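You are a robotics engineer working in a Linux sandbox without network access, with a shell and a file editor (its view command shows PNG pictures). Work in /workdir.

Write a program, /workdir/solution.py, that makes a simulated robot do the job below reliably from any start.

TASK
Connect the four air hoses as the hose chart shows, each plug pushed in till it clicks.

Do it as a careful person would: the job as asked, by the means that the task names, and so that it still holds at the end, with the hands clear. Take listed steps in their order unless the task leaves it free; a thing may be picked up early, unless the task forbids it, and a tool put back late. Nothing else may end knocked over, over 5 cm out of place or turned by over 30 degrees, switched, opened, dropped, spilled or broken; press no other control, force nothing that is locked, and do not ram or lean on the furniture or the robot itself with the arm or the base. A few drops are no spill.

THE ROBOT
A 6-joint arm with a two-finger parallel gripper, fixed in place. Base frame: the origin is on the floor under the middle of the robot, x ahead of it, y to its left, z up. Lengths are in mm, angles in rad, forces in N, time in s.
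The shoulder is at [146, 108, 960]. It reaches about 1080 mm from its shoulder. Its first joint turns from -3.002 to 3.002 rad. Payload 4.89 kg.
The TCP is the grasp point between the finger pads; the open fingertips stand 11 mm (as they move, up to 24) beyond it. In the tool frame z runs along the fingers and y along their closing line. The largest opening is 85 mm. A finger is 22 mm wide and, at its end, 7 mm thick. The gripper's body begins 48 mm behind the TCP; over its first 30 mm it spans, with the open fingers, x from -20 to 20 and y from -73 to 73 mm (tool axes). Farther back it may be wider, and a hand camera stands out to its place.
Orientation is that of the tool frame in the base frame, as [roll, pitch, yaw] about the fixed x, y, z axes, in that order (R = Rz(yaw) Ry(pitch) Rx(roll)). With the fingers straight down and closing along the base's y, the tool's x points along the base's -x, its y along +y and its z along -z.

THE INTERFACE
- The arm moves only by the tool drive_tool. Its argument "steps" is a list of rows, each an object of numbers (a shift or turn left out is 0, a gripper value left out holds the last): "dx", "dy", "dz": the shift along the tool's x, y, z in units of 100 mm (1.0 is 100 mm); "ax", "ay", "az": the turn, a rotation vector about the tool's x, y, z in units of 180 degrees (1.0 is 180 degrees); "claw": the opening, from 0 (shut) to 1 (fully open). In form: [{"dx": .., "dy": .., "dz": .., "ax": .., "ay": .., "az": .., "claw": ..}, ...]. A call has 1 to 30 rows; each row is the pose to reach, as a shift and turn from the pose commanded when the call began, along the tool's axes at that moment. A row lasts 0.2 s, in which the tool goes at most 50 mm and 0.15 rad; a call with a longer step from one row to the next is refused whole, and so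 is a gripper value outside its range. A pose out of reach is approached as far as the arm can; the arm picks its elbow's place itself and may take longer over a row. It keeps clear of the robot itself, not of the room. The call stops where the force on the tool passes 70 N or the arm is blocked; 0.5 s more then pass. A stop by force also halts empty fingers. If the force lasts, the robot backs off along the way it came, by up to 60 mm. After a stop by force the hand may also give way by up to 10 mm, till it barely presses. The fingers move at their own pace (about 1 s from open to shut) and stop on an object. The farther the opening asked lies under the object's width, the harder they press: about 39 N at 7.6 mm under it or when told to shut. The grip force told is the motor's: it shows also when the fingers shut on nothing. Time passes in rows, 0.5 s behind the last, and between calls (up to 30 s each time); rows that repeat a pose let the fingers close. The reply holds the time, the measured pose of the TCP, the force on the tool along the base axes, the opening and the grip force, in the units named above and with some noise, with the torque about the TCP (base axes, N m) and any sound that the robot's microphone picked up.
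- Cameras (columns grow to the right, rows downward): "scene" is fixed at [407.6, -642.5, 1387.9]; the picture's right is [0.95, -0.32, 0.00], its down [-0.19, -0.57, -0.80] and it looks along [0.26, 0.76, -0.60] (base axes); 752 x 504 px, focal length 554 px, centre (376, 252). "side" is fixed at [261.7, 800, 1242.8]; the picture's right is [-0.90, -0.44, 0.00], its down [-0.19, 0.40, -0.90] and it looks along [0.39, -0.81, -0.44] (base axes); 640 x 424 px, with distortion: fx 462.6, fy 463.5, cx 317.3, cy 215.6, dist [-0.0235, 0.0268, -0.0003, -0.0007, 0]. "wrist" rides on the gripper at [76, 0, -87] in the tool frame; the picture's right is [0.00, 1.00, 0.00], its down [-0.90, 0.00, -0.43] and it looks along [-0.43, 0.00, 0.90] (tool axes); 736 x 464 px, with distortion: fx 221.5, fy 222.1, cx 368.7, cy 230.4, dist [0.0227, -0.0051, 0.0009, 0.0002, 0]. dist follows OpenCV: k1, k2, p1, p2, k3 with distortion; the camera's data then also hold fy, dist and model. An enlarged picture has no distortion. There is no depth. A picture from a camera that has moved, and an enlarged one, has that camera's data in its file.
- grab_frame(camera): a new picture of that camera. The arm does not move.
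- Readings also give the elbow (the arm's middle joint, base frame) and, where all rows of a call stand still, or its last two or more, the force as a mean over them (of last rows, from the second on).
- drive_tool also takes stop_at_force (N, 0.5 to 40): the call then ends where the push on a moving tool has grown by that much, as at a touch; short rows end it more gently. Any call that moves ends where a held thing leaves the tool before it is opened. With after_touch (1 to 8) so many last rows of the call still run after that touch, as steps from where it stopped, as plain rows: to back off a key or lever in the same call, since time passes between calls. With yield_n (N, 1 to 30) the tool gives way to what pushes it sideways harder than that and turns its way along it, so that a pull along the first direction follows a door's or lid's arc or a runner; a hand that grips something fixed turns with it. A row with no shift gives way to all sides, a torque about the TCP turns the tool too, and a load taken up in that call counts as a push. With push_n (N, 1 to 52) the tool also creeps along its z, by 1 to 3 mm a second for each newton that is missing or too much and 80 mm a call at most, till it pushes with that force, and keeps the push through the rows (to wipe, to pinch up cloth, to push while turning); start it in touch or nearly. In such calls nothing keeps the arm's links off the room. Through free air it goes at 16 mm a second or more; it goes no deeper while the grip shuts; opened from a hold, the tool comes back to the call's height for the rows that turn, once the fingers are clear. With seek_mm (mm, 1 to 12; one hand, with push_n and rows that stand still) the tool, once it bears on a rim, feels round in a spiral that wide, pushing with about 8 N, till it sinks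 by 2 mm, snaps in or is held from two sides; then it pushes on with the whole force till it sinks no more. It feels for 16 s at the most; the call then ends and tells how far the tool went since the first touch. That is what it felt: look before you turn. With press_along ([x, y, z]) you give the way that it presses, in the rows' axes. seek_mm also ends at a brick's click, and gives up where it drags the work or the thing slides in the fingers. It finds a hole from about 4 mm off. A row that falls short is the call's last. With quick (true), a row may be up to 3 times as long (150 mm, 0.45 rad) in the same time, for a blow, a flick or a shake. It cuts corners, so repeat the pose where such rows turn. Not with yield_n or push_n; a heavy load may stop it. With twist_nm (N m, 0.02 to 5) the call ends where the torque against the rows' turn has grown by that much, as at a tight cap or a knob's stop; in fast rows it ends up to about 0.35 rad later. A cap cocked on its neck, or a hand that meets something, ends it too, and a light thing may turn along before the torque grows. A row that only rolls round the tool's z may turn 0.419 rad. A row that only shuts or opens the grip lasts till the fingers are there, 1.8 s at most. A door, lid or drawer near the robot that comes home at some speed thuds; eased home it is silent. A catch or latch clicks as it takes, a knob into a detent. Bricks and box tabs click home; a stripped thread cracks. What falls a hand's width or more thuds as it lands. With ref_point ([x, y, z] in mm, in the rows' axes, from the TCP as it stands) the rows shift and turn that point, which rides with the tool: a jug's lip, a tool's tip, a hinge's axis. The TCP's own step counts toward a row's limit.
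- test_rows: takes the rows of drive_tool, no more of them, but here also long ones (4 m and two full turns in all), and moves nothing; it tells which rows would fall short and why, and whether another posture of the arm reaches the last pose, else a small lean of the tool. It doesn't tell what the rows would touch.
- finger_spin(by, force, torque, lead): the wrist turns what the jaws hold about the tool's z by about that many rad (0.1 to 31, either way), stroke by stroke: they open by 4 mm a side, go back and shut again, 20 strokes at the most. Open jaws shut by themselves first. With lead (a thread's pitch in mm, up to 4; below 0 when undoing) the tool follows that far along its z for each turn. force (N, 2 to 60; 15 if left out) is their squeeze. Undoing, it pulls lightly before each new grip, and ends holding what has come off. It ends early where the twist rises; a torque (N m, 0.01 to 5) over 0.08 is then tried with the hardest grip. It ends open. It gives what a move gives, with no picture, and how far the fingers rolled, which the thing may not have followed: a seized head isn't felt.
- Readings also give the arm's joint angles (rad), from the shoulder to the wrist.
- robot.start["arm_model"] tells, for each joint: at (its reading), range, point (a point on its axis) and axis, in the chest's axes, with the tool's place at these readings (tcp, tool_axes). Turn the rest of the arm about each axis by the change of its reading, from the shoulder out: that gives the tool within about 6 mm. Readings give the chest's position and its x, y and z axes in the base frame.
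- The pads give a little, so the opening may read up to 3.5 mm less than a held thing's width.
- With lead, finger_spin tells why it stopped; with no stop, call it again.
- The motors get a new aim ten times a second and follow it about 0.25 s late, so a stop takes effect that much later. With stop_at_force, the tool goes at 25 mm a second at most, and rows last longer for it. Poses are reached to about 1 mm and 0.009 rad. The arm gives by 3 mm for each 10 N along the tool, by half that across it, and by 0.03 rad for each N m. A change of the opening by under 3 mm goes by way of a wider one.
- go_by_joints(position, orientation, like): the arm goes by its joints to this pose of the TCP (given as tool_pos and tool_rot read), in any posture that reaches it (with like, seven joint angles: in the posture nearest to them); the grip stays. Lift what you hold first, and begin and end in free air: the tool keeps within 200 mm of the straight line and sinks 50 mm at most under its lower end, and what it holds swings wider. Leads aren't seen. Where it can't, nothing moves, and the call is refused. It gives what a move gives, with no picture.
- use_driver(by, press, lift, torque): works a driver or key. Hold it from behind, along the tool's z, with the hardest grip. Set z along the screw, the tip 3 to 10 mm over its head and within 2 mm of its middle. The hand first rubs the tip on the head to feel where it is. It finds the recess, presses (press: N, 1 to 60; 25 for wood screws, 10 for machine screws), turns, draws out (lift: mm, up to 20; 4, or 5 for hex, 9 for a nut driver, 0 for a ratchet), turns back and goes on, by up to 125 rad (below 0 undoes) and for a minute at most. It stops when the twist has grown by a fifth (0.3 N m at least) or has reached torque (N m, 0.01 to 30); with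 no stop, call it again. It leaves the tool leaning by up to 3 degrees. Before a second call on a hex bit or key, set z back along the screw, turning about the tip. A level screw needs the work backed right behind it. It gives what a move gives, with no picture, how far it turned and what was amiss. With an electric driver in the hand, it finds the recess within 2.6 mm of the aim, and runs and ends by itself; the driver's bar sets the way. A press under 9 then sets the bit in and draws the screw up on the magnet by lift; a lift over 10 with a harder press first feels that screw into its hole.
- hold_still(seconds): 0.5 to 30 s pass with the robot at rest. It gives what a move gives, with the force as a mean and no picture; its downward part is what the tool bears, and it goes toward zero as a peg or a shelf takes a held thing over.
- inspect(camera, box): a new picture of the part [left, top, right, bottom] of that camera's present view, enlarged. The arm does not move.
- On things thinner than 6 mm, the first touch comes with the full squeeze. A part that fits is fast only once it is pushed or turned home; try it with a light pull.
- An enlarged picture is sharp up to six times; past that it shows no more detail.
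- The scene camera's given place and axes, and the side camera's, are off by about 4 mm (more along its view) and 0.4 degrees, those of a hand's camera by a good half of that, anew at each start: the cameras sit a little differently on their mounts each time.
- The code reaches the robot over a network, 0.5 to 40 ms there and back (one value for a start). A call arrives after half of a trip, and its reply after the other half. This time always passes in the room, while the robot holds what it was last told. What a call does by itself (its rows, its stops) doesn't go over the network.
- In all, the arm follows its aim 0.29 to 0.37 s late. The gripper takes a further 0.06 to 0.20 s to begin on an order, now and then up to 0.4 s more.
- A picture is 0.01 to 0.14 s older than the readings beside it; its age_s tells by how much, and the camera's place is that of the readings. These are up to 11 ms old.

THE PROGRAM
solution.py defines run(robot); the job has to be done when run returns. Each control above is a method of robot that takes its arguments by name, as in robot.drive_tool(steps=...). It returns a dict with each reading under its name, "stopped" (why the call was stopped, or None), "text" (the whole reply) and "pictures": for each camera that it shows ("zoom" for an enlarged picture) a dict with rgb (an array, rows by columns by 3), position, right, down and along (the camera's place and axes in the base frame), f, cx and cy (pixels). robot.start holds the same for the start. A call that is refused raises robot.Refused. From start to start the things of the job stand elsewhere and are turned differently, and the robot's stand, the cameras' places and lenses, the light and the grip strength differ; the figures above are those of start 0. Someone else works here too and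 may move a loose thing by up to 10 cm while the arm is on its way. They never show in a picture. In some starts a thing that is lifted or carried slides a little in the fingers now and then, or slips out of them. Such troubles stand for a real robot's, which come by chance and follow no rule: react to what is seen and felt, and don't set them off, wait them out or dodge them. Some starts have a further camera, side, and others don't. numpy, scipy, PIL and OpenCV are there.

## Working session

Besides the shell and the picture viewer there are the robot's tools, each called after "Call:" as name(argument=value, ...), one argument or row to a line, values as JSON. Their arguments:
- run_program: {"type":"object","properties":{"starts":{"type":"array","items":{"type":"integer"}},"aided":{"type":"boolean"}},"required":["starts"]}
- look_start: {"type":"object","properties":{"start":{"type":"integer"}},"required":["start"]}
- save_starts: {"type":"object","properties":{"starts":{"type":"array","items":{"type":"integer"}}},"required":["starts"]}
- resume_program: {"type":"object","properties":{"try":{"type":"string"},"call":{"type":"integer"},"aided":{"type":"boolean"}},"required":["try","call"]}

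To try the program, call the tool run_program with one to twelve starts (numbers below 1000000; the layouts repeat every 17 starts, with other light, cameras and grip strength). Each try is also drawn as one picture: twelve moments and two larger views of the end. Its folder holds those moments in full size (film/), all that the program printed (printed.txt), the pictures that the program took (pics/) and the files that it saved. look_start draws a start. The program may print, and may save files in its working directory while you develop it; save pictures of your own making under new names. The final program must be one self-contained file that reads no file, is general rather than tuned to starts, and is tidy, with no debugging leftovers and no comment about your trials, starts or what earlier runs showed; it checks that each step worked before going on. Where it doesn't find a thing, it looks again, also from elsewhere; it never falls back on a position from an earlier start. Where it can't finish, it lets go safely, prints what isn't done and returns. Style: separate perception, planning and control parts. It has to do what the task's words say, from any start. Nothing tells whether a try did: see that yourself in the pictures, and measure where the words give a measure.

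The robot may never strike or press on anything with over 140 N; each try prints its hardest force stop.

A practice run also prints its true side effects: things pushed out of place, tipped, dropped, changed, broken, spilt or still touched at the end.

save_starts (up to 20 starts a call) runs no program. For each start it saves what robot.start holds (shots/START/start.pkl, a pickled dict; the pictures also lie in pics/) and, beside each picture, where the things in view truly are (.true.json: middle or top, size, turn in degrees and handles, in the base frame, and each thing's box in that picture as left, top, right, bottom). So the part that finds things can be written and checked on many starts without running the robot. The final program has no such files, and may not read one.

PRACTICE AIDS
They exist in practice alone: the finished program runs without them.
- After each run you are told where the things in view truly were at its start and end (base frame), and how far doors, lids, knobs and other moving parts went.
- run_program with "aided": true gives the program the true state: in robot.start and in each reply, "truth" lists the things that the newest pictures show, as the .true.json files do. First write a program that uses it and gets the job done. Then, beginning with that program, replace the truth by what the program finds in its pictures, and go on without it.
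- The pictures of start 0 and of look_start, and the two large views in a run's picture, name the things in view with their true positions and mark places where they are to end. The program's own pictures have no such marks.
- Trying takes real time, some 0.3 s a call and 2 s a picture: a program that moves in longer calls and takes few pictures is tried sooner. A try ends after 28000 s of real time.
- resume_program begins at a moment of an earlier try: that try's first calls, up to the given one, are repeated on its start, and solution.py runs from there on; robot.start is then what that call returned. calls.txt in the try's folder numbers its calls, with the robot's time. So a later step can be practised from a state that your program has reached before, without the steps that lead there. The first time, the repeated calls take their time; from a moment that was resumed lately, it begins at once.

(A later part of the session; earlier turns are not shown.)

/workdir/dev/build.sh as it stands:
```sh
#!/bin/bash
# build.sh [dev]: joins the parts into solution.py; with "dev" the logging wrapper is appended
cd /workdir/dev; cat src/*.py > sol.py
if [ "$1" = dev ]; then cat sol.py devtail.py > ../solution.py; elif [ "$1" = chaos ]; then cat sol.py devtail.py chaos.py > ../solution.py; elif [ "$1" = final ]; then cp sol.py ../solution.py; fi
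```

```bash
cd /workdir/dev && cat src/2_hoses.py src/3_fit.py
```

```text
# ======================================================================================
# Perception: hoses
# ======================================================================================

GRID_X = np.arange(-400.0, -1.0, 2.0)
GRID_Y = np.arange(-560.0, 561.0, 2.0)
GRID_Z = np.arange(HOSE_RADIUS, 64.0, 2.5)
LINE_STEP = 2.0
PLUG_ATTITUDES = np.array([attitude(yaw, pitch) for yaw in range(-180, 180, 4) for pitch in (-16, -8, 0, 8)])


@dataclass
class Hose:
    """A hose as seen: its two plugs and its middle line from nipple to nipple, the left end first."""
    colour: str
    plugs: list
    line: np.ndarray

    def leg(self, end):
        """The middle line, beginning at the nipple of this end."""
        return self.line[::-1] if end else self.line

    def level_pose(self, end, behind):
        """A level pose on the middle line, so far behind the middle of this end's plug."""
        plug, leg = self.plugs[end], self.leg(end)
        if behind < PLUG_HALF:
            return Pose(plug.outer(-behind * AHEAD), attitude(bearing(plug.axes[:, 0])[0]))
        k = int((PLUG_HALF + behind) / LINE_STEP)
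        return Pose(leg[k], attitude(bearing(leg[k - 5] - leg[k + 5])[0]))

    def turned_round(self):
        return Hose(self.colour, self.plugs[::-1], self.line[::-1])

    def radii(self):
        """The half thickness at each point of the line."""
        steps = np.arange(len(self.line))
        behind_plug = np.minimum(steps, steps[::-1]) * LINE_STEP - PLUG_HALF
        return np.select([np.abs(behind_plug) <= BODY_HALF - 4, behind_plug <= PLUG_HALF],
                         [BODY_RADIUS, 5.0], HOSE_RADIUS)


def colour_evidence(view):
    """Two images with a channel per hose: how hose-like and how plug-like each pixel is.

    Both are positive on the hose's own colour, negative on the background, and about
    zero where another hose may hide it.
    """
    lit = view.value > 0.52 * view.grey  # the floor beyond the bench is a dark green
    masks = np.dstack([lit & (view.tint(hue) > 0.5) for hue in HUES.values()])
    masks = cv2.morphologyEx(masks.astype(np.uint8), cv2.MORPH_CLOSE, np.ones((3, 3)))
    others = masks.max(axis=2, keepdims=True) - masks
    signed = (2.0 * masks + others - 1).astype(np.float32)
    per_mm = view.focal * -view.camera.axes[2, 2] / view.camera.at[2]
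    return [cv2.GaussianBlur(signed, (0, 0), blur * per_mm) for blur in (1.8, 4.5)]


def past_open_fingers(view):
    """An image that is 1 where the open fingers don't hide the bench."""
    rows, columns = np.indices(view.hue.shape)
    right, down = (columns - view.centre[0]) / view.focal, (rows - view.centre[1]) / view.focal
    return 1 - ((down > 0.14) & (np.abs(np.abs(right) - 0.41) < 0.15)).astype(np.float32)


def evidence_volumes(views):
    """The views' mean evidence in the space over the bench: [hose- or plug-like, colour, z, x, y]."""
    shape = (len(GRID_Z), len(GRID_X), len(GRID_Y))
    total = np.zeros((2, *shape, len(HUES)), np.float32)
    count = np.zeros(shape, np.float32)
    for view in views:
        images = colour_evidence(view)
        usable = past_open_fingers(view)
        for level, height in enumerate(GRID_Z):
            seen = view.onto_level(usable, GRID_X, GRID_Y, height, 0.0)
            count[level] += seen
            for kind, image in enumerate(images):
                total[kind, level] += seen[..., None] * view.onto_level(image, GRID_X, GRID_Y, height, 0.0)
    return np.moveaxis(total / np.maximum(count, 2)[..., None], -1, 1)


def sample(volume, points):
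    """A volume's values at some points."""
    cells = [(points[..., axis] - grid[0]) / (grid[1] - grid[0])
             for axis, grid in ((2, GRID_Z), (0, GRID_X), (1, GRID_Y))]
    return ndimage.map_coordinates(volume, cells, order=1, mode="nearest")


def rough_plug(hose_like, middle):
    """The pose near a point that best shows a coloured body, a steel gap and then hose."""
    weighted = [(s, side, 1 / 3) for s in (-11, 0, 11) for side in (-5, 0, 5)]
    weighted += [(s, 0, 1.0) for s in (-34, -40)] + [(s, 0, -0.5) for s in (-22, 22)]
    weighted += [(s, side, -0.25) for s in (-8, 8) for side in (-12, 12)]
    along, across, weight = np.array(weighted).T
    shifts = np.arange(-6, 7, 2.0)
    axes = PLUG_ATTITUDES[middle[0] - 40 * PLUG_ATTITUDES[:, 0, 0] < -15]
    template = (along + shifts[:, None])[..., None] * AHEAD + across[:, None] * LEFT
    scores = sample(hose_like, middle + np.einsum("aij,spj->aspi", axes, template)) @ weight
    turn, shift = np.unravel_index(scores.argmax(), scores.shape)
    return Pose(middle + shifts[shift] * axes[turn, :, 0], axes[turn]), scores.max() / np.abs(weight).sum()


def find_plugs(hose_like, plug_like, seats):
    """The (pose, likeness) of what may be a plug of one colour, loose or at a seat; the best first."""
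    best = plug_like.max(axis=0)
    standing_out = (best == ndimage.maximum_filter(best, size=9)) & (best > 0.15)
    peaks = np.argwhere(standing_out & ((GRID_X > -BENCH_DEPTH) & (GRID_X < -10))[:, None])
    middles = []
    for i, j in sorted(peaks, key=lambda cell: -best[tuple(cell)])[:8]:
        height = np.average(GRID_Z, weights=np.exp(25 * plug_like[:, i, j]))
        middles.append(np.array([GRID_X[i], GRID_Y[j], max(height, BODY_RADIUS)]))
    plugs = []
    for pose, likeness in sorted((rough_plug(hose_like, at) for at in middles + seats), key=lambda plug: -plug[1]):
        if likeness > 0.4 and all(np.linalg.norm(pose.at - better.at) > 16 for better, _ in plugs):
            plugs.append((pose, likeness))
    return plugs


def way_lengths(previous, shape):
    """The length of each grid cell's way back along a tree of predecessors."""
    cells = np.indices(shape).reshape(2, -1)
    back = np.where(previous < 0, np.arange(len(previous)), previous)
    lengths = np.hypot(*(cells[:, back] - cells))
    for _ in range(10):
        lengths, back = lengths + lengths[back], back[back]
    return lengths


def cheapest_path(cost, ends, least_half):
    """The cells of the cheapest way through a grid of costs that leads at least so far out from both ends."""
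    index = np.arange(cost.size).reshape(cost.shape)
    pairs = [(index[:, :-1], index[:, 1:], 1), (index[:-1], index[1:], 1),
             (index[:-1, :-1], index[1:, 1:], 2 ** 0.5), (index[:-1, 1:], index[1:, :-1], 2 ** 0.5)]
    here, there = (np.concatenate([pair[k].ravel() for pair in pairs]) for k in (0, 1))
    lengths = np.concatenate([np.full(pair[0].size, pair[2]) for pair in pairs])
    graph = coo_matrix((lengths * (cost.flat[here] + cost.flat[there]), (here, there)), (cost.size,) * 2)
    totals, trees = dijkstra(graph, directed=False, indices=[index[end] for end in ends], return_predecessors=True)
    far_enough = np.minimum(*(way_lengths(tree, cost.shape) for tree in trees)) >= least_half
    path = [np.where(far_enough, totals.sum(axis=0), np.inf).argmin()]
    for previous in trees:
        path.reverse()
        while previous[path[-1]] >= 0:
            path.append(previous[path[-1]])
    return np.unravel_index(path, cost.shape)


def trace_line(hose_like, plugs, least_half=0.0):
    """A hose's middle line from nipple to nipple, in even steps."""
    ends = [plug.outer(-PLUG_HALF * AHEAD) for plug in plugs]
    cells = [(np.abs(GRID_X - x).argmin(), np.abs(GRID_Y - y).argmin()) for x, y, _ in ends]
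    best = hose_like.max(axis=0)
    i, j = cheapest_path(np.exp(-3.0 * best), cells, least_half / (GRID_X[1] - GRID_X[0]))
    heights = GRID_Z[hose_like[:, i, j].argmax(axis=0)]
    sure = best[i, j] > 0.6
    sure[[0, -1]] = True
    heights[[0, -1]] = ends[0][2], ends[1][2]
    steps = np.arange(len(i))
    heights = np.interp(steps, steps[sure], ndimage.median_filter(heights[sure], 7, mode="nearest"))
    line = ndimage.gaussian_filter1d(np.column_stack([GRID_X[i], GRID_Y[j], heights]), 2, axis=0, mode="nearest")
    line = np.vstack([plugs[0].outer(PLUG_HALF * AHEAD), ends[0], line[3:-3],
                      ends[1], plugs[1].outer(PLUG_HALF * AHEAD)])
    run = np.append(0, np.cumsum(np.linalg.norm(np.diff(line, axis=0), axis=1)))
    return np.column_stack([np.interp(np.arange(0, run[-1] + 1, LINE_STEP), run, column) for column in line.T])


def join_plugs(colour, hose_like, plugs):
    """The hose between the likeliest two plugs that are a hose's length apart along it, or None.

    Where a hose's legs lie close together the trace cuts across, and has to be led round the loop.
    """
    for pair in combinations(plugs[:4], 2):
        ends = sorted((pose for pose, _ in pair), key=lambda pose: -pose.at[1])
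        line = trace_line(hose_like, ends)
        if abs(len(line) * LINE_STEP - HOSE_LENGTH) < 30:
            return Hose(colour, ends, line)
        if all(likeness > 0.56 for _, likeness in pair):
            return Hose(colour, ends, trace_line(hose_like, ends, HOSE_LENGTH / 2 - 2 * PLUG_HALF - 5))
    return None


def find_hoses(views, sockets):
    """The hoses of which both plugs are seen, by colour."""
    hoses = {}
    for colour, hose_like, plug_like in zip(HUES, *evidence_volumes(views)):
        hose_like[:, -1] = 0  # the fittings from here on have colours of their own
        seats = [sockets[name] - (BODY_HALF + 2) * AHEAD for name in CHART[colour]]
        hose = join_plugs(colour, hose_like, find_plugs(hose_like, plug_like, seats))
        if hose:
            hoses[colour] = hose
    return hoses


@dataclass
class Crossing:
    """A place where one hose passes over another; upper_end is the upper one's end nearer to it."""
    at: np.ndarray
    upper: str
    lower: str
    upper_end: int
    lower_end: int


def find_crossings(first, second):
    """Where two hoses cross, the crossing nearest to the sockets first."""
    def cross(a, b):
        return a[..., 0] * b[..., 1] - a[..., 1] * b[..., 0]

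    a, b = first.line, second.line
    step_a, step_b, gap = np.diff(a, axis=0)[:, None], np.diff(b, axis=0)[None], b[None, :-1] - a[:-1, None]
    area = cross(step_a, step_b) + 1e-9
    along_a, along_b = cross(gap, step_b) / area, cross(gap, step_a) / area
    crossings = []
    for i, j in np.argwhere((along_a >= 0) & (along_a < 1) & (along_b >= 0) & (along_b < 1)):
        if abs(a[i, 2] - b[j, 2]) > 2.5:
            sides = [(first.colour, int(i > len(a) / 2)), (second.colour, int(j > len(b) / 2))]
            (upper, upper_end), (lower, lower_end) = sides if a[i, 2] > b[j, 2] else sides[::-1]
            crossings.append(Crossing(a[i], upper, lower, upper_end, lower_end))
    return sorted(crossings, key=lambda crossing: -crossing.at[0])


# ======================================================================================
# Perception: the exact pose of one plug
# ======================================================================================

def rings(corners, *stations):
    """Corner points of a solid round the x axis, from its (x, radius) stations."""
    angles = (np.arange(corners) + 0.5) * 2 * np.pi / corners
    return np.array([[x, r * np.cos(a), r * np.sin(a)] for x, r in stations for a in angles])


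# The parts of a plug along its axis, each with whether it has the hose's colour.
PLUG_PARTS = ((rings(12, (-38, HOSE_RADIUS), (-PLUG_HALF, HOSE_RADIUS)), 1.0),
              (rings(12, (-PLUG_HALF, 5.0), (-BODY_HALF, 5.4)), 0.0),
              (rings(8, (-14.7, 8.8), (-14.2, 9.3), (14.2, 9.3), (14.7, 8.8)), 1.0),
              (rings(12, (BODY_HALF, 3.5), (PLUG_HALF - 1, 3.5)), 0.0))


def hull_distance(corners, pixels):
    """About how far each pixel lies outside the convex hull of some corners."""
    hull = corners[cv2.convexHull(corners.astype(np.float32), returnPoints=False)[:, 0]]
    edges = np.roll(hull, -1, axis=0) - hull
    normals = np.column_stack([edges[:, 1], -edges[:, 0]]) / (np.linalg.norm(edges, axis=1)[:, None] + 1e-9)
    return (pixels @ normals.T - (normals * hull).sum(axis=1)).max(axis=-1)


class PlugPatch:
    """The part of a view round a plug, to be compared with the plug drawn in some pose."""

    def __init__(self, view, colour, guess, ignored):
        self.view = view
        per_mm = view.focal / view.camera.inner(guess.at)[2]
        self.step = max(1, round(0.45 * per_mm))
        self.cells_per_mm = per_mm / self.step
        outline = view.project(guess.outer(rings(8, (-PLUG_HALF - 2, 9), (-22, 15), (22, 15))))
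        low = np.maximum(outline.min(axis=0).astype(int), 0)
        high = np.minimum(outline.max(axis=0).astype(int), view.hue.shape[::-1])
        us, vs = np.meshgrid(*(np.arange(a, b, self.step) for a, b in zip(low, high)))
        self.pixels = np.dstack([us, vs]).astype(float)
        tints = {name: cv2.GaussianBlur(view.tint(hue), (0, 0), 0.4 * self.step)[vs, us]
                 for name, hue in HUES.items()}
        self.seen = tints.pop(colour)
        self.counts = (hull_distance(outline, self.pixels) < 0) & (sum(tints.values()) < 0.1)
        for solid in ignored:
            self.counts &= hull_distance(view.project(solid), self.pixels) > 0

    def drawn(self, pose):
        """The plug's colour as it would show, with the parts nearer to the camera drawn last."""
        camera_x = pose.inner(self.view.camera.at)[0]
        image = np.zeros(self.seen.shape)
        for corners, coloured in sorted(PLUG_PARTS, key=lambda part: -np.abs(part[0][:, 0] - camera_x).mean()):
            outside = hull_distance(self.view.project(pose.outer(corners)), self.pixels)
            image += np.clip(0.5 - outside / self.step, 0, 1) * (coloured - image)
        return image

    def difference(self, pose, blur):
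        wrong = (self.drawn(pose) - self.seen) * self.counts
        return cv2.GaussianBlur(wrong, (0, 0), blur * self.cells_per_mm).ravel()

    def agreement(self, pose):
        """The overlap of drawn and seen colour, from 0 to 1."""
        drawn, seen = self.drawn(pose)[self.counts], self.seen[self.counts]
        return np.minimum(drawn, seen).sum() / max(np.maximum(drawn, seen).sum(), 1.0)


def in_picture(view, point):
    pixel = view.project(point)
    return 30 < pixel[0] < view.hue.shape[1] - 30 and 30 < pixel[1] < view.hue.shape[0] - 30


def fit_plug(views, colour, guess, spread, ignored=()):
    """Refines a plug's pose, and tells how well the first view then agrees with it.

    spread says how far the guess may be off along and about its axes; ignored lists convex
    solids that may hide the plug or have its colour.
    """
    if not in_picture(views[0], guess.at):
        return guess, 0.0
    patches = [PlugPatch(view, colour, guess, ignored) for view in views if in_picture(view, guess.at)]

    def errors(scaled, blur):
        pose = guess.nudged(scaled * spread)
        return np.concatenate([*(patch.difference(pose, blur) for patch in patches), 0.25 * scaled])

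    scaled = np.zeros(6)
    for blur in (2.0, 0.6):
        scaled = least_squares(errors, scaled, args=(blur,), max_nfev=12, xtol=1e-2,
                               jac=lambda at, b: slopes(errors, at, b)).x
    pose = guess.nudged(scaled * spread)
    return pose, patches[0].agreement(pose)


def slopes(errors, at, blur):
    here = errors(at, blur)
    return np.column_stack([(errors(at + step, blur) - here) / 0.02 for step in 0.02 * np.eye(len(at))])


def block(xs, ys, zs):
    return np.array([[x, y, z] for x in xs for y in ys for z in zs], float)


def fit_lying_plug(views, colour, guess):
    """The pose of a loose plug, or None if the first view doesn't show it there."""
    pose, agreement = fit_plug(views, colour, guess, np.array([4, 4, 4, 15, 10, 10]))
    if agreement < 0.7 or np.linalg.norm(pose.at - guess.at) > 12:
        return None
    return Pose(pose.at, attitude(*bearing(pose.axes[:, 0])))


def fit_held_plug(view, colour, tool, expected):
    """The pose of the plug between the fingers, or None if it isn't seen there.

    One view can't tell a shift along the plug from one up or down; both show as the former.
    """
    fingers = [tool.outer(block((-11, 11), (7 * side, 30 * side), (-15, FINGERTIP))) for side in (1, -1)]
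    pose, agreement = fit_plug([view], colour, expected, np.array([5, 0.7, 0.05, 15, 10, 1]), fingers)
    return Pose(pose.at, attitude(*bearing(pose.axes[:, 0]))) if agreement > 0.65 else None


def seating_gap(view, colour, socket):
    """How far a plug stands out from its socket, or None if it isn't seen there."""
    brass = socket + block((-1, 25), (-14, 14), (-12, 12))
    home = Pose(socket - BODY_HALF * AHEAD)
    for guess in (home, home.shifted(-9 * AHEAD)):
        pose, agreement = fit_plug([view], colour, guess, np.array([5, 0.7, 0.05, 15, 0.5, 2]), [brass])
        if agreement > 0.6:
            return home.at[0] - pose.at[0]
    return None
```

```bash
cd /workdir/dev && cat src/4_plan.py
```

```text
# ======================================================================================
# Planning
# ======================================================================================

# A connected hose hangs in the air, and a plug holds only a light pull. In this order no plug
# has to be carried across a hanging hose, and none comes to lie under one.
ORDER = ("manifold 1", "manifold 2", "manifold IN", "regulator",
         "stapler", "manifold 3", "sprayer", "blow gun")
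END_FOR = {socket: (colour, end) for colour, pair in CHART.items() for end, socket in enumerate(pair)}

# Each hose's side of the bench (+1 is left), and how far out its plugs must lie while it is loose.
LANES = {"blue": (1, 250.0), "yellow": (1, 25.0), "red": (-1, 25.0), "green": (-1, 250.0)}
# Where the free plug of a half-connected inner hose has to wait: the outer hose will hang round it.
WAITING = {"stapler": 135.0, "blow gun": -135.0}
LANE_X, WAITING_X, FARTHEST_Y = -115.0, -85.0, 505.0
PLUG_SPACING = 120.0
BODY_OPENING, HOSE_OPENING = 25.0, 16.0
NUDGE = 9.0  # how far a finger may push a hose or a loose plug aside
SHIFTS_PER_PLUG, TRIES_PER_SOCKET = 9, 8


@dataclass
class Shift:
    """Lay a plug down elsewhere, held so far behind its middle: by its body (0), its hose or its nipple."""
    colour: str
    plug: Pose
    handle: Pose
    behind: float
    goal: np.ndarray
    height: float


@dataclass
class Connect:
    """Push a plug into a socket, after carrying it there at this height."""
    colour: str
    plug: Pose
    socket: str
    height: float


def finger_room(handle, opening, points, radii):
    """How far the open fingers stay from some balls on their way down to a handle."""
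    level = Pose(handle.at * [1, 1, 0], attitude(bearing(handle.axes[:, 0])[0]))
    along, across, height = level.inner(points).T
    over_tips = height + radii - max(handle.at[2] - 6, 1)
    half_width = opening / 2 + np.interp(over_tips, [2, 8, 35, 72], [7.5, 14, 14, 36])
    beside = np.abs(across) - half_width
    beyond = np.maximum(along - 11, -11 - 0.22 * over_tips - along)
    return np.min(np.where(over_tips > 0, np.maximum(beside, beyond) - radii, np.inf))


class Scene:
    """One survey of the bench, with what follows from it."""

    def __init__(self, hoses, sockets):
        self.hoses, self.sockets, self.filled = dict(hoses), sockets, set()
        for colour, hose in hoses.items():
            for end, socket in enumerate(CHART[colour]):
                for index, plug in enumerate(hose.plugs):
                    if np.all(np.abs(plug.at - sockets[socket]) < [29, 7, 8]):
                        self.filled.add(socket)
                        self.hoses[colour] = hose if index == end else hose.turned_round()
        self.crossings = [crossing for pair in combinations(self.hoses.values(), 2)
                          for crossing in find_crossings(*pair)]

    def plug(self, colour, end):
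        return self.hoses[colour].plugs[end]

    def is_loose(self, colour):
        return colour in self.hoses and not self.filled & set(CHART[colour])

    def lies_on(self, upper, lower):
        return any((c.upper, c.lower) == (upper, lower) for c in self.crossings)

    def legs_beside(self, colour, end):
        """All that isn't this end's own leg, as (colour, end, points, radii)."""
        for hose in self.hoses.values():
            half = len(hose.line) // 2 + 1
            for other_end in (0, 1):
                own = int(190 / LINE_STEP) if (hose.colour, other_end) == (colour, end) else 0
                if own < half:
                    yield hose.colour, other_end, hose.leg(other_end)[own:half], hose.radii()[own:half]

    def has_room(self, colour, end, handle, opening, nudge):
        """Whether the fingers can go down to a handle, pushing hoses aside by no more than nudge."""
        row = np.outer(np.arange(-340, 341, 4.0), LEFT)
        fittings = np.vstack([row + [3, 0, 55], row + [20, 0, 110]])
        return (finger_room(handle, opening, fittings, 3.0) > 1
                and all(finger_room(handle, opening, points, radii) > 1 - nudge
                        for _, _, points, radii in self.legs_beside(colour, end)))

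    def can_grip_body(self, colour, end, nudge):
        return self.has_room(colour, end, self.plug(colour, end), BODY_OPENING, nudge)

    def handles(self, colour, end):
        """Where an end can be gripped, as (pose, distance behind the plug), the best first."""
        hose = self.hoses[colour]
        for nudge in (0.0, NUDGE):
            if self.can_grip_body(colour, end, nudge):
                yield self.plug(colour, end), 0.0
            for behind in (44, 52, 60, 68, -28, -33, 76, 84, 92, 100, 108, 116, 124):
                handle = hose.level_pose(end, behind)
                if self.has_room(colour, end, handle, HOSE_OPENING, nudge * 2 / 3):
                    yield handle, behind

    def height_to_clear(self, colour, start, goal):
        """The height at which a carried plug passes over the other hoses on a straight way."""
        way = np.linspace(start[:2], goal[:2], 40)
        tops = [0.0]
        for hose in self.hoses.values():
            if hose.colour != colour:
                near = np.linalg.norm(hose.line[:, None, :2] - way, axis=2).min(axis=1) < 35
                tops.extend((hose.line[:, 2] + hose.radii())[near])
        return max(tops) + 22


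class Planner:
    """Chooses the next action. A wish is (colour, end, x, y): that plug should lie there."""

    def __init__(self):
        self.shifts, self.tries = defaultdict(list), Counter()

    def next_action(self, scene):
        """Tidies the loose hoses first and then fills the sockets in order; None if nothing is left to try."""
        due = [socket for socket in ORDER if socket not in scene.filled
               and END_FOR[socket][0] in scene.hoses and self.tries[socket] < TRIES_PER_SOCKET]
        if not due:
            return None
        wishes = [*unhooking(scene), *separating(scene), *lane_keeping(scene), *waiting(scene, due[0])]
        wishes += [wish for colour, end, _, _ in wishes if not any(scene.handles(colour, end))
                   for wish in freeing(scene, colour, end)]
        action = self.first_shift(scene, wishes)
        for socket in due:
            if not scene.can_grip_body(*END_FOR[socket], NUDGE if self.tries[socket] < 2 else 0.0):
                action = action or self.first_shift(scene, freeing(scene, *END_FOR[socket]))
            action = action or self.connection(scene, socket)
        return action

    def first_shift(self, scene, wishes):
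        """The shift for the first wish that can be met. One that changed nothing is tried again by the next handle."""
        for colour, end, x, y in wishes:
            plug, earlier = scene.plug(colour, end), self.shifts[colour, end]
            goal = np.array([x, np.clip(y, -FARTHEST_Y, FARTHEST_Y), BODY_RADIUS])
            repeats = sum(np.linalg.norm(shift.plug.at - plug.at) < 8 and np.linalg.norm(shift.goal - goal) < 12
                          for shift in earlier)
            if len(earlier) < SHIFTS_PER_PLUG and repeats < 2 and np.linalg.norm(goal - plug.at) > 10:
                for handle, behind in list(scene.handles(colour, end))[:repeats + 1][-1:]:
                    height = max(scene.height_to_clear(colour, plug.at, goal), 30) + 0.15 * abs(behind)
                    earlier.append(Shift(colour, plug, handle, behind, goal, height))
                    return earlier[-1]
        return None

    def connection(self, scene, socket):
        colour, end = END_FOR[socket]
        if not scene.can_grip_body(colour, end, NUDGE):
            return None
        self.tries[socket] += 1
        plug = scene.plug(colour, end)
        height = scene.height_to_clear(colour, plug.at, scene.sockets[socket] - 65 * AHEAD)
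        return Connect(colour, plug, socket, max(height, SOCKET_HEIGHT))


def freeing(scene, colour, end):
    """A plug without room for the fingers and the leg that is most in their way are moved apart."""
    plug = scene.plug(colour, end)
    *other, points, _ = min(scene.legs_beside(colour, end),
                            key=lambda leg: finger_room(plug, BODY_OPENING, *leg[2:]))
    side = np.sign(points[np.linalg.norm(points - plug.at, axis=1).argmin(), 1] - plug.at[1]) or 1.0
    movers = sorted([(colour, end, -side), (*other, side)], key=lambda mover: not scene.is_loose(mover[0]))
    for mover, mover_end, way in movers:
        if CHART[mover][mover_end] not in scene.filled:
            x, y, _ = scene.plug(mover, mover_end).at
            yield mover, mover_end, min(x, WAITING_X), y + 45 * way


def loose_pairs(scene):
    """The crossings of each two loose hoses that have any."""
    for pair in combinations(filter(scene.is_loose, CHART), 2):
        crossings = [c for c in scene.crossings if {c.upper, c.lower} == set(pair)]
        if crossings:
            yield crossings


def unhooking(scene):
    """Where two hoses wind round each other, the plug on top is laid back across the other."""
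    for crossings in loose_pairs(scene):
        first = crossings[0]
        if any(c.upper != first.upper for c in crossings):
            upper, lower = scene.plug(first.upper, first.upper_end), scene.plug(first.lower, first.lower_end)
            side = np.sign(lower.at[1] - upper.at[1])
            yield first.upper, first.upper_end, min(upper.at[0], WAITING_X), lower.at[1] + 50 * side


def separating(scene):
    """A hose that lies on another is taken off it, toward its own side of that one."""
    colours = list(CHART)
    for crossings in loose_pairs(scene):
        upper, lower = crossings[-1].upper, crossings[-1].lower
        side = 1 if colours.index(upper) < colours.index(lower) else -1
        yield from making_way(scene, upper, side, np.max(side * scene.hoses[lower].line[:, 1]) + 30, True)


def lane_keeping(scene):
    for colour, (side, limit) in LANES.items():
        if scene.is_loose(colour):
            yield from making_way(scene, colour, side, limit)


def making_way(scene, colour, side, limit, overlapping=False):
    """The wishes that bring a loose hose out to one side beyond a limit, its neighbours there first."""
    trailing, leading = sorted((0, 1), key=lambda end: side * scene.plug(colour, end).at[1])
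    inner, outer = (side * scene.plug(colour, end).at[1] for end in (trailing, leading))
    if inner >= limit and not overlapping:
        return
    target = max(limit + 15, inner + 25 * overlapping)
    row = list(CHART)[::-side]
    for neighbour in row[row.index(colour) + 1:][:1]:
        if scene.is_loose(neighbour) and not scene.lies_on(colour, neighbour):
            yield from making_way(scene, neighbour, side, target + PLUG_SPACING + 45)
    if any(c.lower == colour and not scene.is_loose(c.upper) for c in scene.crossings):
        yield colour, leading, LANE_X, side * max(target + 200, outer + 40)  # drags it out from under
        return
    spread = (colour, leading, LANE_X, side * min(target + PLUG_SPACING, inner + 210))
    follow = (colour, trailing, LANE_X, side * min(target, max(outer - 60, inner + 25)))
    yield from (spread, follow) if outer < min(target + 85, inner + 180) else (follow, spread)


def waiting(scene, next_socket):
    """An inner hose's free plug is brought to its waiting place; its hose pushes it some way back."""
    for socket, place in WAITING.items():
        colour, end = END_FOR[socket]
        if colour in scene.hoses and not scene.is_loose(colour) and socket not in scene.filled | {next_socket}:
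            x, y, _ = scene.plug(colour, end).at
            if abs(y - place) > 23 or x < WAITING_X - 35:
                yield colour, end, WAITING_X, place
```

```bash
cd /workdir/dev && cat src/5_ctrl.py; cat devtail.py; cat chaos.py
```

```text
# ======================================================================================
# Control: the arm
# ======================================================================================

# The tool's pose on a plug that it holds, and on a hose.
PLUG_GRIP = Pose(np.array([-5.5, 0.0, 19.5]), hand_axes(0, GRIP_TILT))
HOSE_GRIP = Pose(np.array([0.0, 0.0, 19.0]), hand_axes())
BODY_GAPS, HOSE_GAPS = (13.5, 19.0), (3.5, 10.8)
CLEAR_HEIGHT = 125.0
# A plug that stands out by more than the first is pushed again; past the second it isn't home.
GAP_TO_PUSH, GAP_ALLOWED = 1.0, 2.0


class Setback(Exception):
    """A step didn't work. The hand lets go, and the next survey shows how things stand."""


class Arm:
    """Moves the tool and takes pictures, in the bench frame once that is known."""

    def __init__(self, robot):
        self.robot, self.reply = robot, robot.start
        self.bench, self.mount = Pose(), Pose()
        self.clicked, self.trail = False, []

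    @property
    def tool(self):
        axes = Rotation.from_euler("xyz", self.reply["tool_rot"]).as_matrix()
        return self.bench.inverse() @ Pose(np.array(self.reply["tool_pos"], float), axes)

    @property
    def gap(self):
        return self.reply["finger_gap"]

    def drive(self, rows, **options):
        """Runs some rows, and tells whether they ran to their end."""
        self.reply = self.robot.drive_tool(steps=rows, **options)
        self.clicked |= any(word in str(self.reply.get("heard")) for word in ("snap", "click"))
        self.trail.append(self.tool)
        return self.reply["stopped"] is None

    def move(self, target, step=45.0, opening=None, **options):
        """Goes straight to a pose in rows of this length, and tells whether nothing stopped it."""
        change = self.tool.inverse() @ target
        turn = Rotation.from_matrix(change.axes).as_rotvec()
        count = max(1, np.ceil(np.linalg.norm(change.at) / step), np.ceil(np.linalg.norm(turn) / 0.12))
        whole = np.concatenate([change.at / 100, turn / np.pi])
        shares = np.append(np.linspace(0, 1, min(int(count), 29) + 1)[1:], 1)
        rows = [dict(zip(("dx", "dy", "dz", "ax", "ay", "az"), (whole * share).tolist())) for share in shares]
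        if opening is not None:
            rows = [{**row, "claw": opening / FULL_OPENING} for row in rows]
        return self.drive(rows, **options)

    def is_near(self, target):
        miss = self.tool.inverse() @ target
        return np.linalg.norm(miss.at) < 10 and Rotation.from_matrix(miss.axes).magnitude() < 0.15

    def go(self, target, step=45.0, **options):
        """A move through free air, which has to arrive."""
        if not self.move(target, step, **options) or not self.is_near(target):
            raise Setback("the hand didn't get where it was sent")

    def travel(self, target):
        """Takes the empty, open hand to a pose high over the bench, by the joints if a straight move fails."""
        self.move(target, opening=FULL_OPENING)
        if not self.is_near(target) and self.tool.at[2] > CLEAR_HEIGHT + 100:
            goal = self.bench @ target
            with suppress(self.robot.Refused):
                self.reply = self.robot.go_by_joints(
                    position=goal.at.tolist(), orientation=Rotation.from_matrix(goal.axes).as_euler("xyz").tolist())

    def settle(self, target):
        """Corrects the pose, in free air, until it is within 0.6 mm of the target."""
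        for _ in range(4):
            if np.linalg.norm(self.tool.at - target.at) < 0.6:
                return
            self.go(target)

    def set_opening(self, opening):
        self.drive([{"claw": opening / FULL_OPENING}])

    def look(self, box):
        return View(self.robot.inspect(camera="wrist", box=box)["pictures"]["zoom"], self.bench, self.mount)


def survey_pose(camera_at):
    """The tool pose that puts the camera at a place, with the socket row just clear of the fingers."""
    to_row = SOCKET_HEIGHT * UP - camera_at * [1, 0, 1]
    axes = hand_axes(0, bearing(to_row)[1] - CAMERA_PITCH - 6)
    return Pose(camera_at - axes @ CAMERA_IN_TOOL, axes)


# ======================================================================================
# Control: looking
# ======================================================================================

WHOLE_BOX, SOCKET_BOX, BENCH_BOX = [0, 0, 736, 464], [178, 90, 558, 300], [138, 0, 598, 290]
HOVER_BOX, HAND_BOX, SEAT_BOX = [288, 150, 448, 250], [306, 226, 430, 304], [288, 130, 448, 230]


def locate_manifold(arm):
    """The manifold's rough place in the base frame, from two views or more."""
    sightings = []
    for x, y in ((580, -20), (580, 300), (520, 140), (520, -300), (520, 520)):
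        arm.move(Pose(np.array([x, y, 1000.0]), hand_axes(0, 36)), opening=FULL_OPENING)
        view = arm.look(WHOLE_BOX)
        pixel = manifold_pixel(view)
        for earlier in sightings if pixel is not None else ():
            point = triangulate([earlier, (view, pixel)])
            if np.linalg.norm(view.project(point) - pixel) < 8 and 600 < point[2] < 900:
                return point
        if pixel is not None:
            sightings.append((view, pixel))
    return None


def locate_sockets(arm):
    """Measures the socket row, sets the arm's frames by it, and returns the sockets' places."""
    manifold = locate_manifold(arm)
    if manifold is None:
        return None
    # Stations before the row: (offset to the left, yaw, tilt, distance before the manifold, height over it).
    stations = [(290, 22, 32, 105, 45), (255, -12, 17, 105, 55), (105, 18, 32, 115, 45), (45, -15, 22, 110, 50)]
    stations += [(-y, -yaw, *rest) for y, yaw, *rest in reversed(stations)]
    views = []
    for mirror, further in ((1, 0), (-1, 0), (0, 25)):
        for y, yaw, tilt, before, over in stations:
            arm.move(Pose(manifold + [-before - further, y, over], hand_axes(mirror * yaw, tilt)))
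            views.append(arm.look(SOCKET_BOX))
        stations.reverse()
        groups = group_bores(views, manifold)
        if len(groups) == len(SOCKETS):
            bores, mount = adjust_bores(groups)
            row = bench_frame(bores)
            if row:
                arm.mount, (arm.bench, sockets) = mount, row
                return sockets
    return None


def survey(arm, sockets):
    """Looks over the bench, from further places too if a hose is missing. Returns the views and hoses."""
    views, hoses = [], {}
    for aside, height in ((0, 340), (60, 270), (-60, 400)):
        stations = np.array([(x, y + aside, height) for x, y in zip(3 * [-180.0, -320.0], range(-375, 376, 150))])
        for station in stations[::-1 if arm.tool.at[1] > 0 else 1]:
            arm.travel(survey_pose(station))
            views.append(arm.look(BENCH_BOX))
        hoses = find_hoses(views, sockets)
        if len(hoses) == len(CHART):
            break
    return views, hoses


def look_closely(arm, views, colour, plug, opening):
    """Hovers over a plug and returns its exact pose."""
    arm.go((plug @ PLUG_GRIP).shifted(70 * UP), opening=opening)
    exact = fit_lying_plug([arm.look(HOVER_BOX), *views], colour, plug)
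    if exact is None:
        raise Setback("the plug isn't where it was seen")
    return exact


def measure_seating(arm, colour, socket):
    """How far a plug stands out from its socket, from above it."""
    arm.travel(Pose(socket + [5, 0, 140], hand_axes()))
    return seating_gap(arm.look(SEAT_BOX), colour, socket)


# ======================================================================================
# Control: handling
# ======================================================================================

def take_hold(arm, grip, gaps):
    """Lowers the open fingers to a pose and closes them; they have to end between these two gaps."""
    grip = grip.shifted(max(0.0, FINGERTIP + 1 + 11 * abs(grip.axes[2, 0]) - grip.at[2]) * UP)
    arm.go(Pose(np.append(grip.at[:2], arm.tool.at[2]), grip.axes))
    arm.go(grip.shifted(22 * UP), step=12, stop_at_force=8)
    for _ in range(3):
        touched = not arm.move(grip, step=5, stop_at_force=5) or arm.reply["force"][2] > 2.5
        if touched or np.linalg.norm(arm.tool.at - grip.at) < 1.5:
            break
    if touched and arm.tool.at[2] > grip.at[2] + 1.5:
        raise Setback("the fingers landed on something")
    if touched:
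        arm.move(arm.tool.shifted(UP))
    arm.set_opening(0)
    if not gaps[0] < arm.gap < gaps[1]:
        raise Setback("the fingers hold the wrong thing")


@contextmanager
def holding(arm, grip, gaps):
    """Holds something for some steps. If one fails, the thing goes back the way it came."""
    take_hold(arm, grip, gaps)
    arm.clicked, arm.trail = False, [arm.tool]
    try:
        yield
    except Setback:
        if arm.gap > gaps[0]:
            for pose in arm.trail[-2::-1]:
                arm.move(pose, step=15, stop_at_force=15)
        raise


def carry(arm, target, step=20.0):
    """Moves what the fingers hold, and gives up if it is lost or snags."""
    gap = arm.gap
    arm.go(target, step, stop_at_force=7)
    if arm.gap < gap - 4:
        raise Setback("it slipped out of the fingers")


def carry_over(arm, target, height):
    """Lifts, crosses over at this height of the tool, and comes down to the target."""
    start = arm.tool
    away_from_sockets = min(start.at[0], -60.0)
    carry(arm, Pose(np.array([away_from_sockets, start.at[1], height]), start.axes))
    carry(arm, Pose(np.append(target.at[:2], height), target.axes))
    arm.move(target, step=8, stop_at_force=6)


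def let_go(arm):
    """Opens the fingers a little and lifts them clear."""
    if arm.reply["gripper_force"] > 3:
        arm.set_opening(max(arm.gap + 9, HOSE_OPENING))
    here = arm.tool
    if here.at[2] < CLEAR_HEIGHT:
        arm.move(Pose(np.array([here.at[0] - 5, here.at[1], CLEAR_HEIGHT]), here.axes), step=30)


def shift_plug(arm, views, shift):
    grip, opening, gaps = (HOSE_GRIP, HOSE_OPENING, HOSE_GAPS) if shift.behind else (PLUG_GRIP, BODY_OPENING, BODY_GAPS)
    plug = look_closely(arm, views, shift.colour, shift.plug, opening)
    handle = shift.handle if shift.behind > 0 else plug @ Pose(-shift.behind * AHEAD)
    with holding(arm, handle @ grip, gaps):
        carry_over(arm, Pose(shift.goal - shift.behind * AHEAD) @ grip, shift.height + grip.at[2])


def check_held_plug(arm, colour, held):
    """The plug's pose in the tool frame as it is now. It mustn't have slid far."""
    expected = arm.tool @ held
    seen = fit_held_plug(arm.look(HAND_BOX), colour, arm.tool, expected)
    if seen is None:
        raise Setback("the plug isn't seen between the fingers")
    slide = expected.inverse() @ seen
    if abs(slide.at[0]) > 3 or abs(bearing(slide.axes[:, 0])[1]) > 6:
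        raise Setback("the plug has slid in the fingers")
    return arm.tool.inverse() @ seen


def enter_socket(arm, socket, held):
    """Gets the nipple into the bore, feeling for the bore if the nipple meets the rim."""
    def with_tip_at(depth):
        return Pose(socket + (depth - PLUG_HALF) * AHEAD) @ held.inverse()

    def entered():
        return (arm.tool @ held).outer(PLUG_HALF * AHEAD)[0] >= 5

    carry(arm, with_tip_at(-6), step=10)
    arm.settle(with_tip_at(-6))
    arm.move(with_tip_at(8), step=1.5, stop_at_force=11)
    if not entered():
        arm.drive([{"dx": 0.0}] * 5, push_n=8, seek_mm=5, press_along=(AHEAD @ arm.tool.axes).tolist())
    if not entered():
        raise Setback("the nipple didn't find the bore")


def push_home(arm, held):
    """Pushes the plug in till it clicks, harder if need be. Without a click it has to be at its stop."""
    def shortfall():
        return -(arm.tool @ held).outer(BODY_HALF * AHEAD)[0]

    for force in (22, 32):
        arm.move(arm.tool.shifted((shortfall() + 10) * AHEAD), step=1.5, stop_at_force=force)
        if arm.clicked:
            return
    if shortfall() > 3.5:
        raise Setback("the plug doesn't go home")


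def connect_plug(arm, views, connect, socket):
    plug = look_closely(arm, views, connect.colour, connect.plug, BODY_OPENING)
    with holding(arm, plug @ PLUG_GRIP, BODY_GAPS):
        held = Pose(arm.tool.inner(plug.at) * [1, 0, 1], PLUG_GRIP.inverse().axes)  # the fingers centre it
        carry_over(arm, Pose(socket - 65 * AHEAD) @ held.inverse(), connect.height + PLUG_GRIP.at[2])
        held = check_held_plug(arm, connect.colour, held)
        enter_socket(arm, socket, held)
        push_home(arm, held)
    if not arm.clicked:
        let_go(arm)
        gap = measure_seating(arm, connect.colour, socket)
        if gap is not None and gap > GAP_TO_PUSH:
            reseat_plug(arm, socket, gap)


def reseat_plug(arm, socket, gap):
    """Grips a plug that stands out from its socket and pushes it home."""
    plug = Pose(socket - (BODY_HALF + gap) * AHEAD)
    arm.go((plug @ PLUG_GRIP).shifted(60 * UP), opening=BODY_OPENING)
    with holding(arm, plug @ PLUG_GRIP, BODY_GAPS):
        push_home(arm, arm.tool.inverse() @ plug)


# ======================================================================================
# The job
# ======================================================================================

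MOST_CHECKS = 4


def attempt(arm, skill, *arguments):
    """Runs a skill. However it ends, the hand is empty and clear afterwards."""
    with suppress(Setback, arm.robot.Refused):
        skill(arm, *arguments)
    let_go(arm)


def fill_sockets(arm, sockets, planner):
    """Acts till the planner has nothing left to try, and returns the sockets that hold their plug."""
    while True:
        views, hoses = survey(arm, sockets)
        scene = Scene(hoses, sockets)
        action = planner.next_action(scene)
        if action is None:
            return scene.filled
        if isinstance(action, Shift):
            attempt(arm, shift_plug, views, action)
        else:
            attempt(arm, connect_plug, views, action, sockets[action.socket])


def connect_hoses(arm, sockets):
    """Does the job and returns the sockets whose plug isn't home."""
    planner, pushed_again = Planner(), set()
    for checks_left in reversed(range(MOST_CHECKS)):
        filled = fill_sockets(arm, sockets, planner)
        gaps = {name: measure_seating(arm, END_FOR[name][0], sockets[name]) for name in SOCKETS}
        undone = [name for name, gap in gaps.items() if gap is None or gap > GAP_ALLOWED]
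        proud = [name for name, gap in gaps.items() if name in filled and gap is not None
                 and gap > (GAP_ALLOWED if name in pushed_again else GAP_TO_PUSH)]
        if not checks_left or not (undone or proud):
            return undone
        for name in proud:
            attempt(arm, reseat_plug, sockets[name], gaps[name])
            pushed_again.add(name)


def run(robot):
    arm = Arm(robot)
    sockets = locate_sockets(arm)
    if sockets is None:
        print("Not done: the sockets weren't found, so no hose is connected.")
        return
    undone = connect_hoses(arm, sockets)
    arm.travel(Pose(np.array([-200.0, 0.0, 250.0]), hand_axes()))
    for name in undone:
        print(f"Not done: the {END_FOR[name][0]} plug isn't home in the {name} socket.")
    if not undone:
        print("All four hoses are connected.")


# ---- dev logging (not part of the final program) ----
import json as _json, pickle as _pickle, time as _time
np.set_printoptions(precision=1, suppress=True, linewidth=200)
_LOG = open('log.txt', 'w'); _REC = []; _ST = dict(truth=[], arm=None, line='')
def _log(*a): print(*a, file=_LOG, flush=True)
def _truth(arm, near):
    ts = [t for t in _ST['truth'] if 'plug' in t['name']]
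    if not ts: return ''
    t = min(ts, key=lambda t: np.linalg.norm(arm.bench.inner(t['centre']) - near))
    return f"TRUE {arm.bench.inner(t['centre'])} yaw {(t['yaw'] + 270) % 360 - 180} pitch {t['tilt'] - 90}"
def _fmt(p): return 'None' if p is None else f"{p.at} {np.array(bearing(p.axes[:, 0]))}"
_drive = Arm.drive
def drive(self, rows, **o):
    ok = _drive(self, rows, **o); r = self.reply
    if self.tool.at[2] < 150 or not ok:
        _log('   ', r['time_s'], self.tool.at, r['force'], r['finger_gap'], r.get('heard') or '', (r['stopped'] or '')[:110], ('SEEK ' + r['text'][-400:].replace('\n', ' ')) if 'seek_mm' in o else '')
    if r.get('heard'): _ST['line'] += '*' if 'snap' in str(r['heard']) else '<' + str(r['heard'])[:12] + '>'
    if 'seek_mm' in o: _ST['line'] += '~'
    return ok
Arm.drive = drive
def look(self, box):
    o = self.robot.inspect(camera='wrist', box=box); _ST['truth'] = o.get('truth', []); _ST['arm'] = self
    tag = {id(WHOLE_BOX): 'over', id(SOCKET_BOX): 'sock', id(BENCH_BOX): 'scan', id(HOVER_BOX): 'hover', id(HAND_BOX): 'hand', id(SEAT_BOX): 'final'}.get(id(box), 'other')
    t = self.bench @ self.tool
    _REC.append(dict(tag=tag, truth=_ST['truth'], p=list(t.at), R=t.axes.tolist(), gap=self.gap)); _json.dump(_REC, open('rec.json', 'w'))
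    return View(o['pictures']['zoom'], self.bench, self.mount)
Arm.look = look
def _wrap(name, show):
    f = globals()[name]
    def g(*a):
        r = f(*a); show(r, *a); return r
    globals()[name] = g
_wrap('group_bores', lambda r, *a: _log('groups', [len(g) for g in r]))
_wrap('locate_sockets', lambda r, arm: (_log('bench', arm.bench.at, bearing(arm.bench.axes[:, 0]), arm.mount.at, r and np.array(list(r.values()))[:, 1]),
      _pickle.dump((arm.bench.at, arm.bench.axes, arm.mount.at, arm.mount.axes, r), open('calib.pkl', 'wb'))))
_wrap('fit_lying_plug', lambda r, v, c, g: _log('  lying', len(_REC) - 1, _fmt(g), '->', _fmt(r), _truth(_ST['arm'], g.at)))
_wrap('fit_held_plug', lambda r, v, c, t, e: _log('  held', len(_REC) - 1, _fmt(e), '->', _fmt(r), _truth(_ST['arm'], e.at)))
_wrap('seating_gap', lambda r, v, c, s: (_log('  gap', c, r, _truth(_ST['arm'], s)), _ST.update(line=_ST['line'] + (' None' if r is None else f' {r:.1f}'))))
_next = Planner.next_action
def next_action(self, scene):
    _ST['n'] = _ST.get('n', 0) + 1
    a = _next(self, scene) if _ST['n'] < 60 else None
    _log('SCENE', len(_REC) - 6, ' '.join(f"{c[0]}{[tuple(int(k) for k in p.at) for p in h.plugs]}" for c, h in scene.hoses.items()).replace(' ', ''), [f"{c.upper[0]}/{c.lower[0]}" for c in scene.crossings])
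    if isinstance(a, Connect): _log('ROOM', round(min(finger_room(a.plug, BODY_OPENING, *l[2:]) for l in scene.legs_beside(*END_FOR[a.socket])), 1))
    if isinstance(a, Shift): _log('SHIFT', a.colour, a.plug.at, 'behind', a.behind, 'to', a.goal, round(a.height)); _ST['line'] += f" {a.colour[0]}{'h' if a.behind else ''}{a.goal[1]:.0f}"
    elif a: _log('CONNECT', a.colour, a.plug.at, a.socket, round(a.height)); _ST['line'] += f" [{SOCKETS.index(a.socket)}]"
    else: _ST['line'] += ' |'
    return a
Planner.next_action = next_action
def _init(self, why):
    Exception.__init__(self, why); _log('  SETBACK', why); _ST['line'] += '!' + ''.join(w[0] for w in why.split())
Setback.__init__ = _init
_run = run
def run(robot):
    t0 = _time.time()
    try: _run(robot)
    finally: print(_ST['line'].strip(), f"t={_time.time() - t0:.0f}")


# ---- dev fault injection (not part of the final program) ----
_rng = np.random.default_rng(); _F = Counter()
_go = Arm.go
def go(self, target, step=45.0, **o):
    here = self.tool
    if o.get('stop_at_force') == 7 and np.linalg.norm((target.at - here.at)[:2]) > 25 and _F['drop'] < 3 and _rng.random() < 0.17:
        _F['drop'] += 1; f = _rng.uniform(0.1, 1.0); _ST['line'] += '(DROP)'; _log('  FAULT drop', f)
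        self.move(Pose(here.at + f * (target.at - here.at), target.axes if f > 0.5 else here.axes), step, **o)
        self.set_opening(28); self.drive([{'dx': 0.0}] * 3); self.set_opening(0)
    return _go(self, target, step, **o)
Arm.go = go
_push = push_home
def push_home(arm, held):
    if _F['half'] < 1 and _rng.random() < 0.2:
        _F['half'] += 1; d = _rng.uniform(0, 4); _ST['line'] += '(HALF)'; _log('  FAULT half', d)
        arm.move(arm.tool.shifted(d * AHEAD), step=1.5); return
    return _push(arm, held)
_next2 = Planner.next_action
def next_action(self, scene):
    if _F['move'] < 2 and _rng.random() < 0.13:
        ends = [e for s, e in END_FOR.items() if s not in scene.filled and e[0] in scene.hoses and scene.can_grip_body(*e, 0)]
        if ends:
            c, e = ends[_rng.integers(len(ends))]; p = scene.plug(c, e); a = _rng.uniform(0, 6.28)
            goal = p.at * [1, 1, 0] + _rng.uniform(50, 100) * np.array([np.cos(a), np.sin(a), 0]) + [0, 0, BODY_RADIUS]; goal[0] = np.clip(goal[0], -190, -70)
            _F['move'] += 1; _ST['line'] += f' (MOVE {c[0]}{goal[1]:.0f})'; _log('  FAULT move', c, p.at, goal)
            return Shift(c, p, p, 0.0, goal, max(scene.height_to_clear(c, p.at, goal), 30))
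    return _next2(self, scene)
Planner.next_action = next_action
```

```bash
cd /workdir/dev && ./build.sh chaos && python -c "import ast;ast.parse(open('../solution.py').read())" && echo ok
```

```text
ok
```

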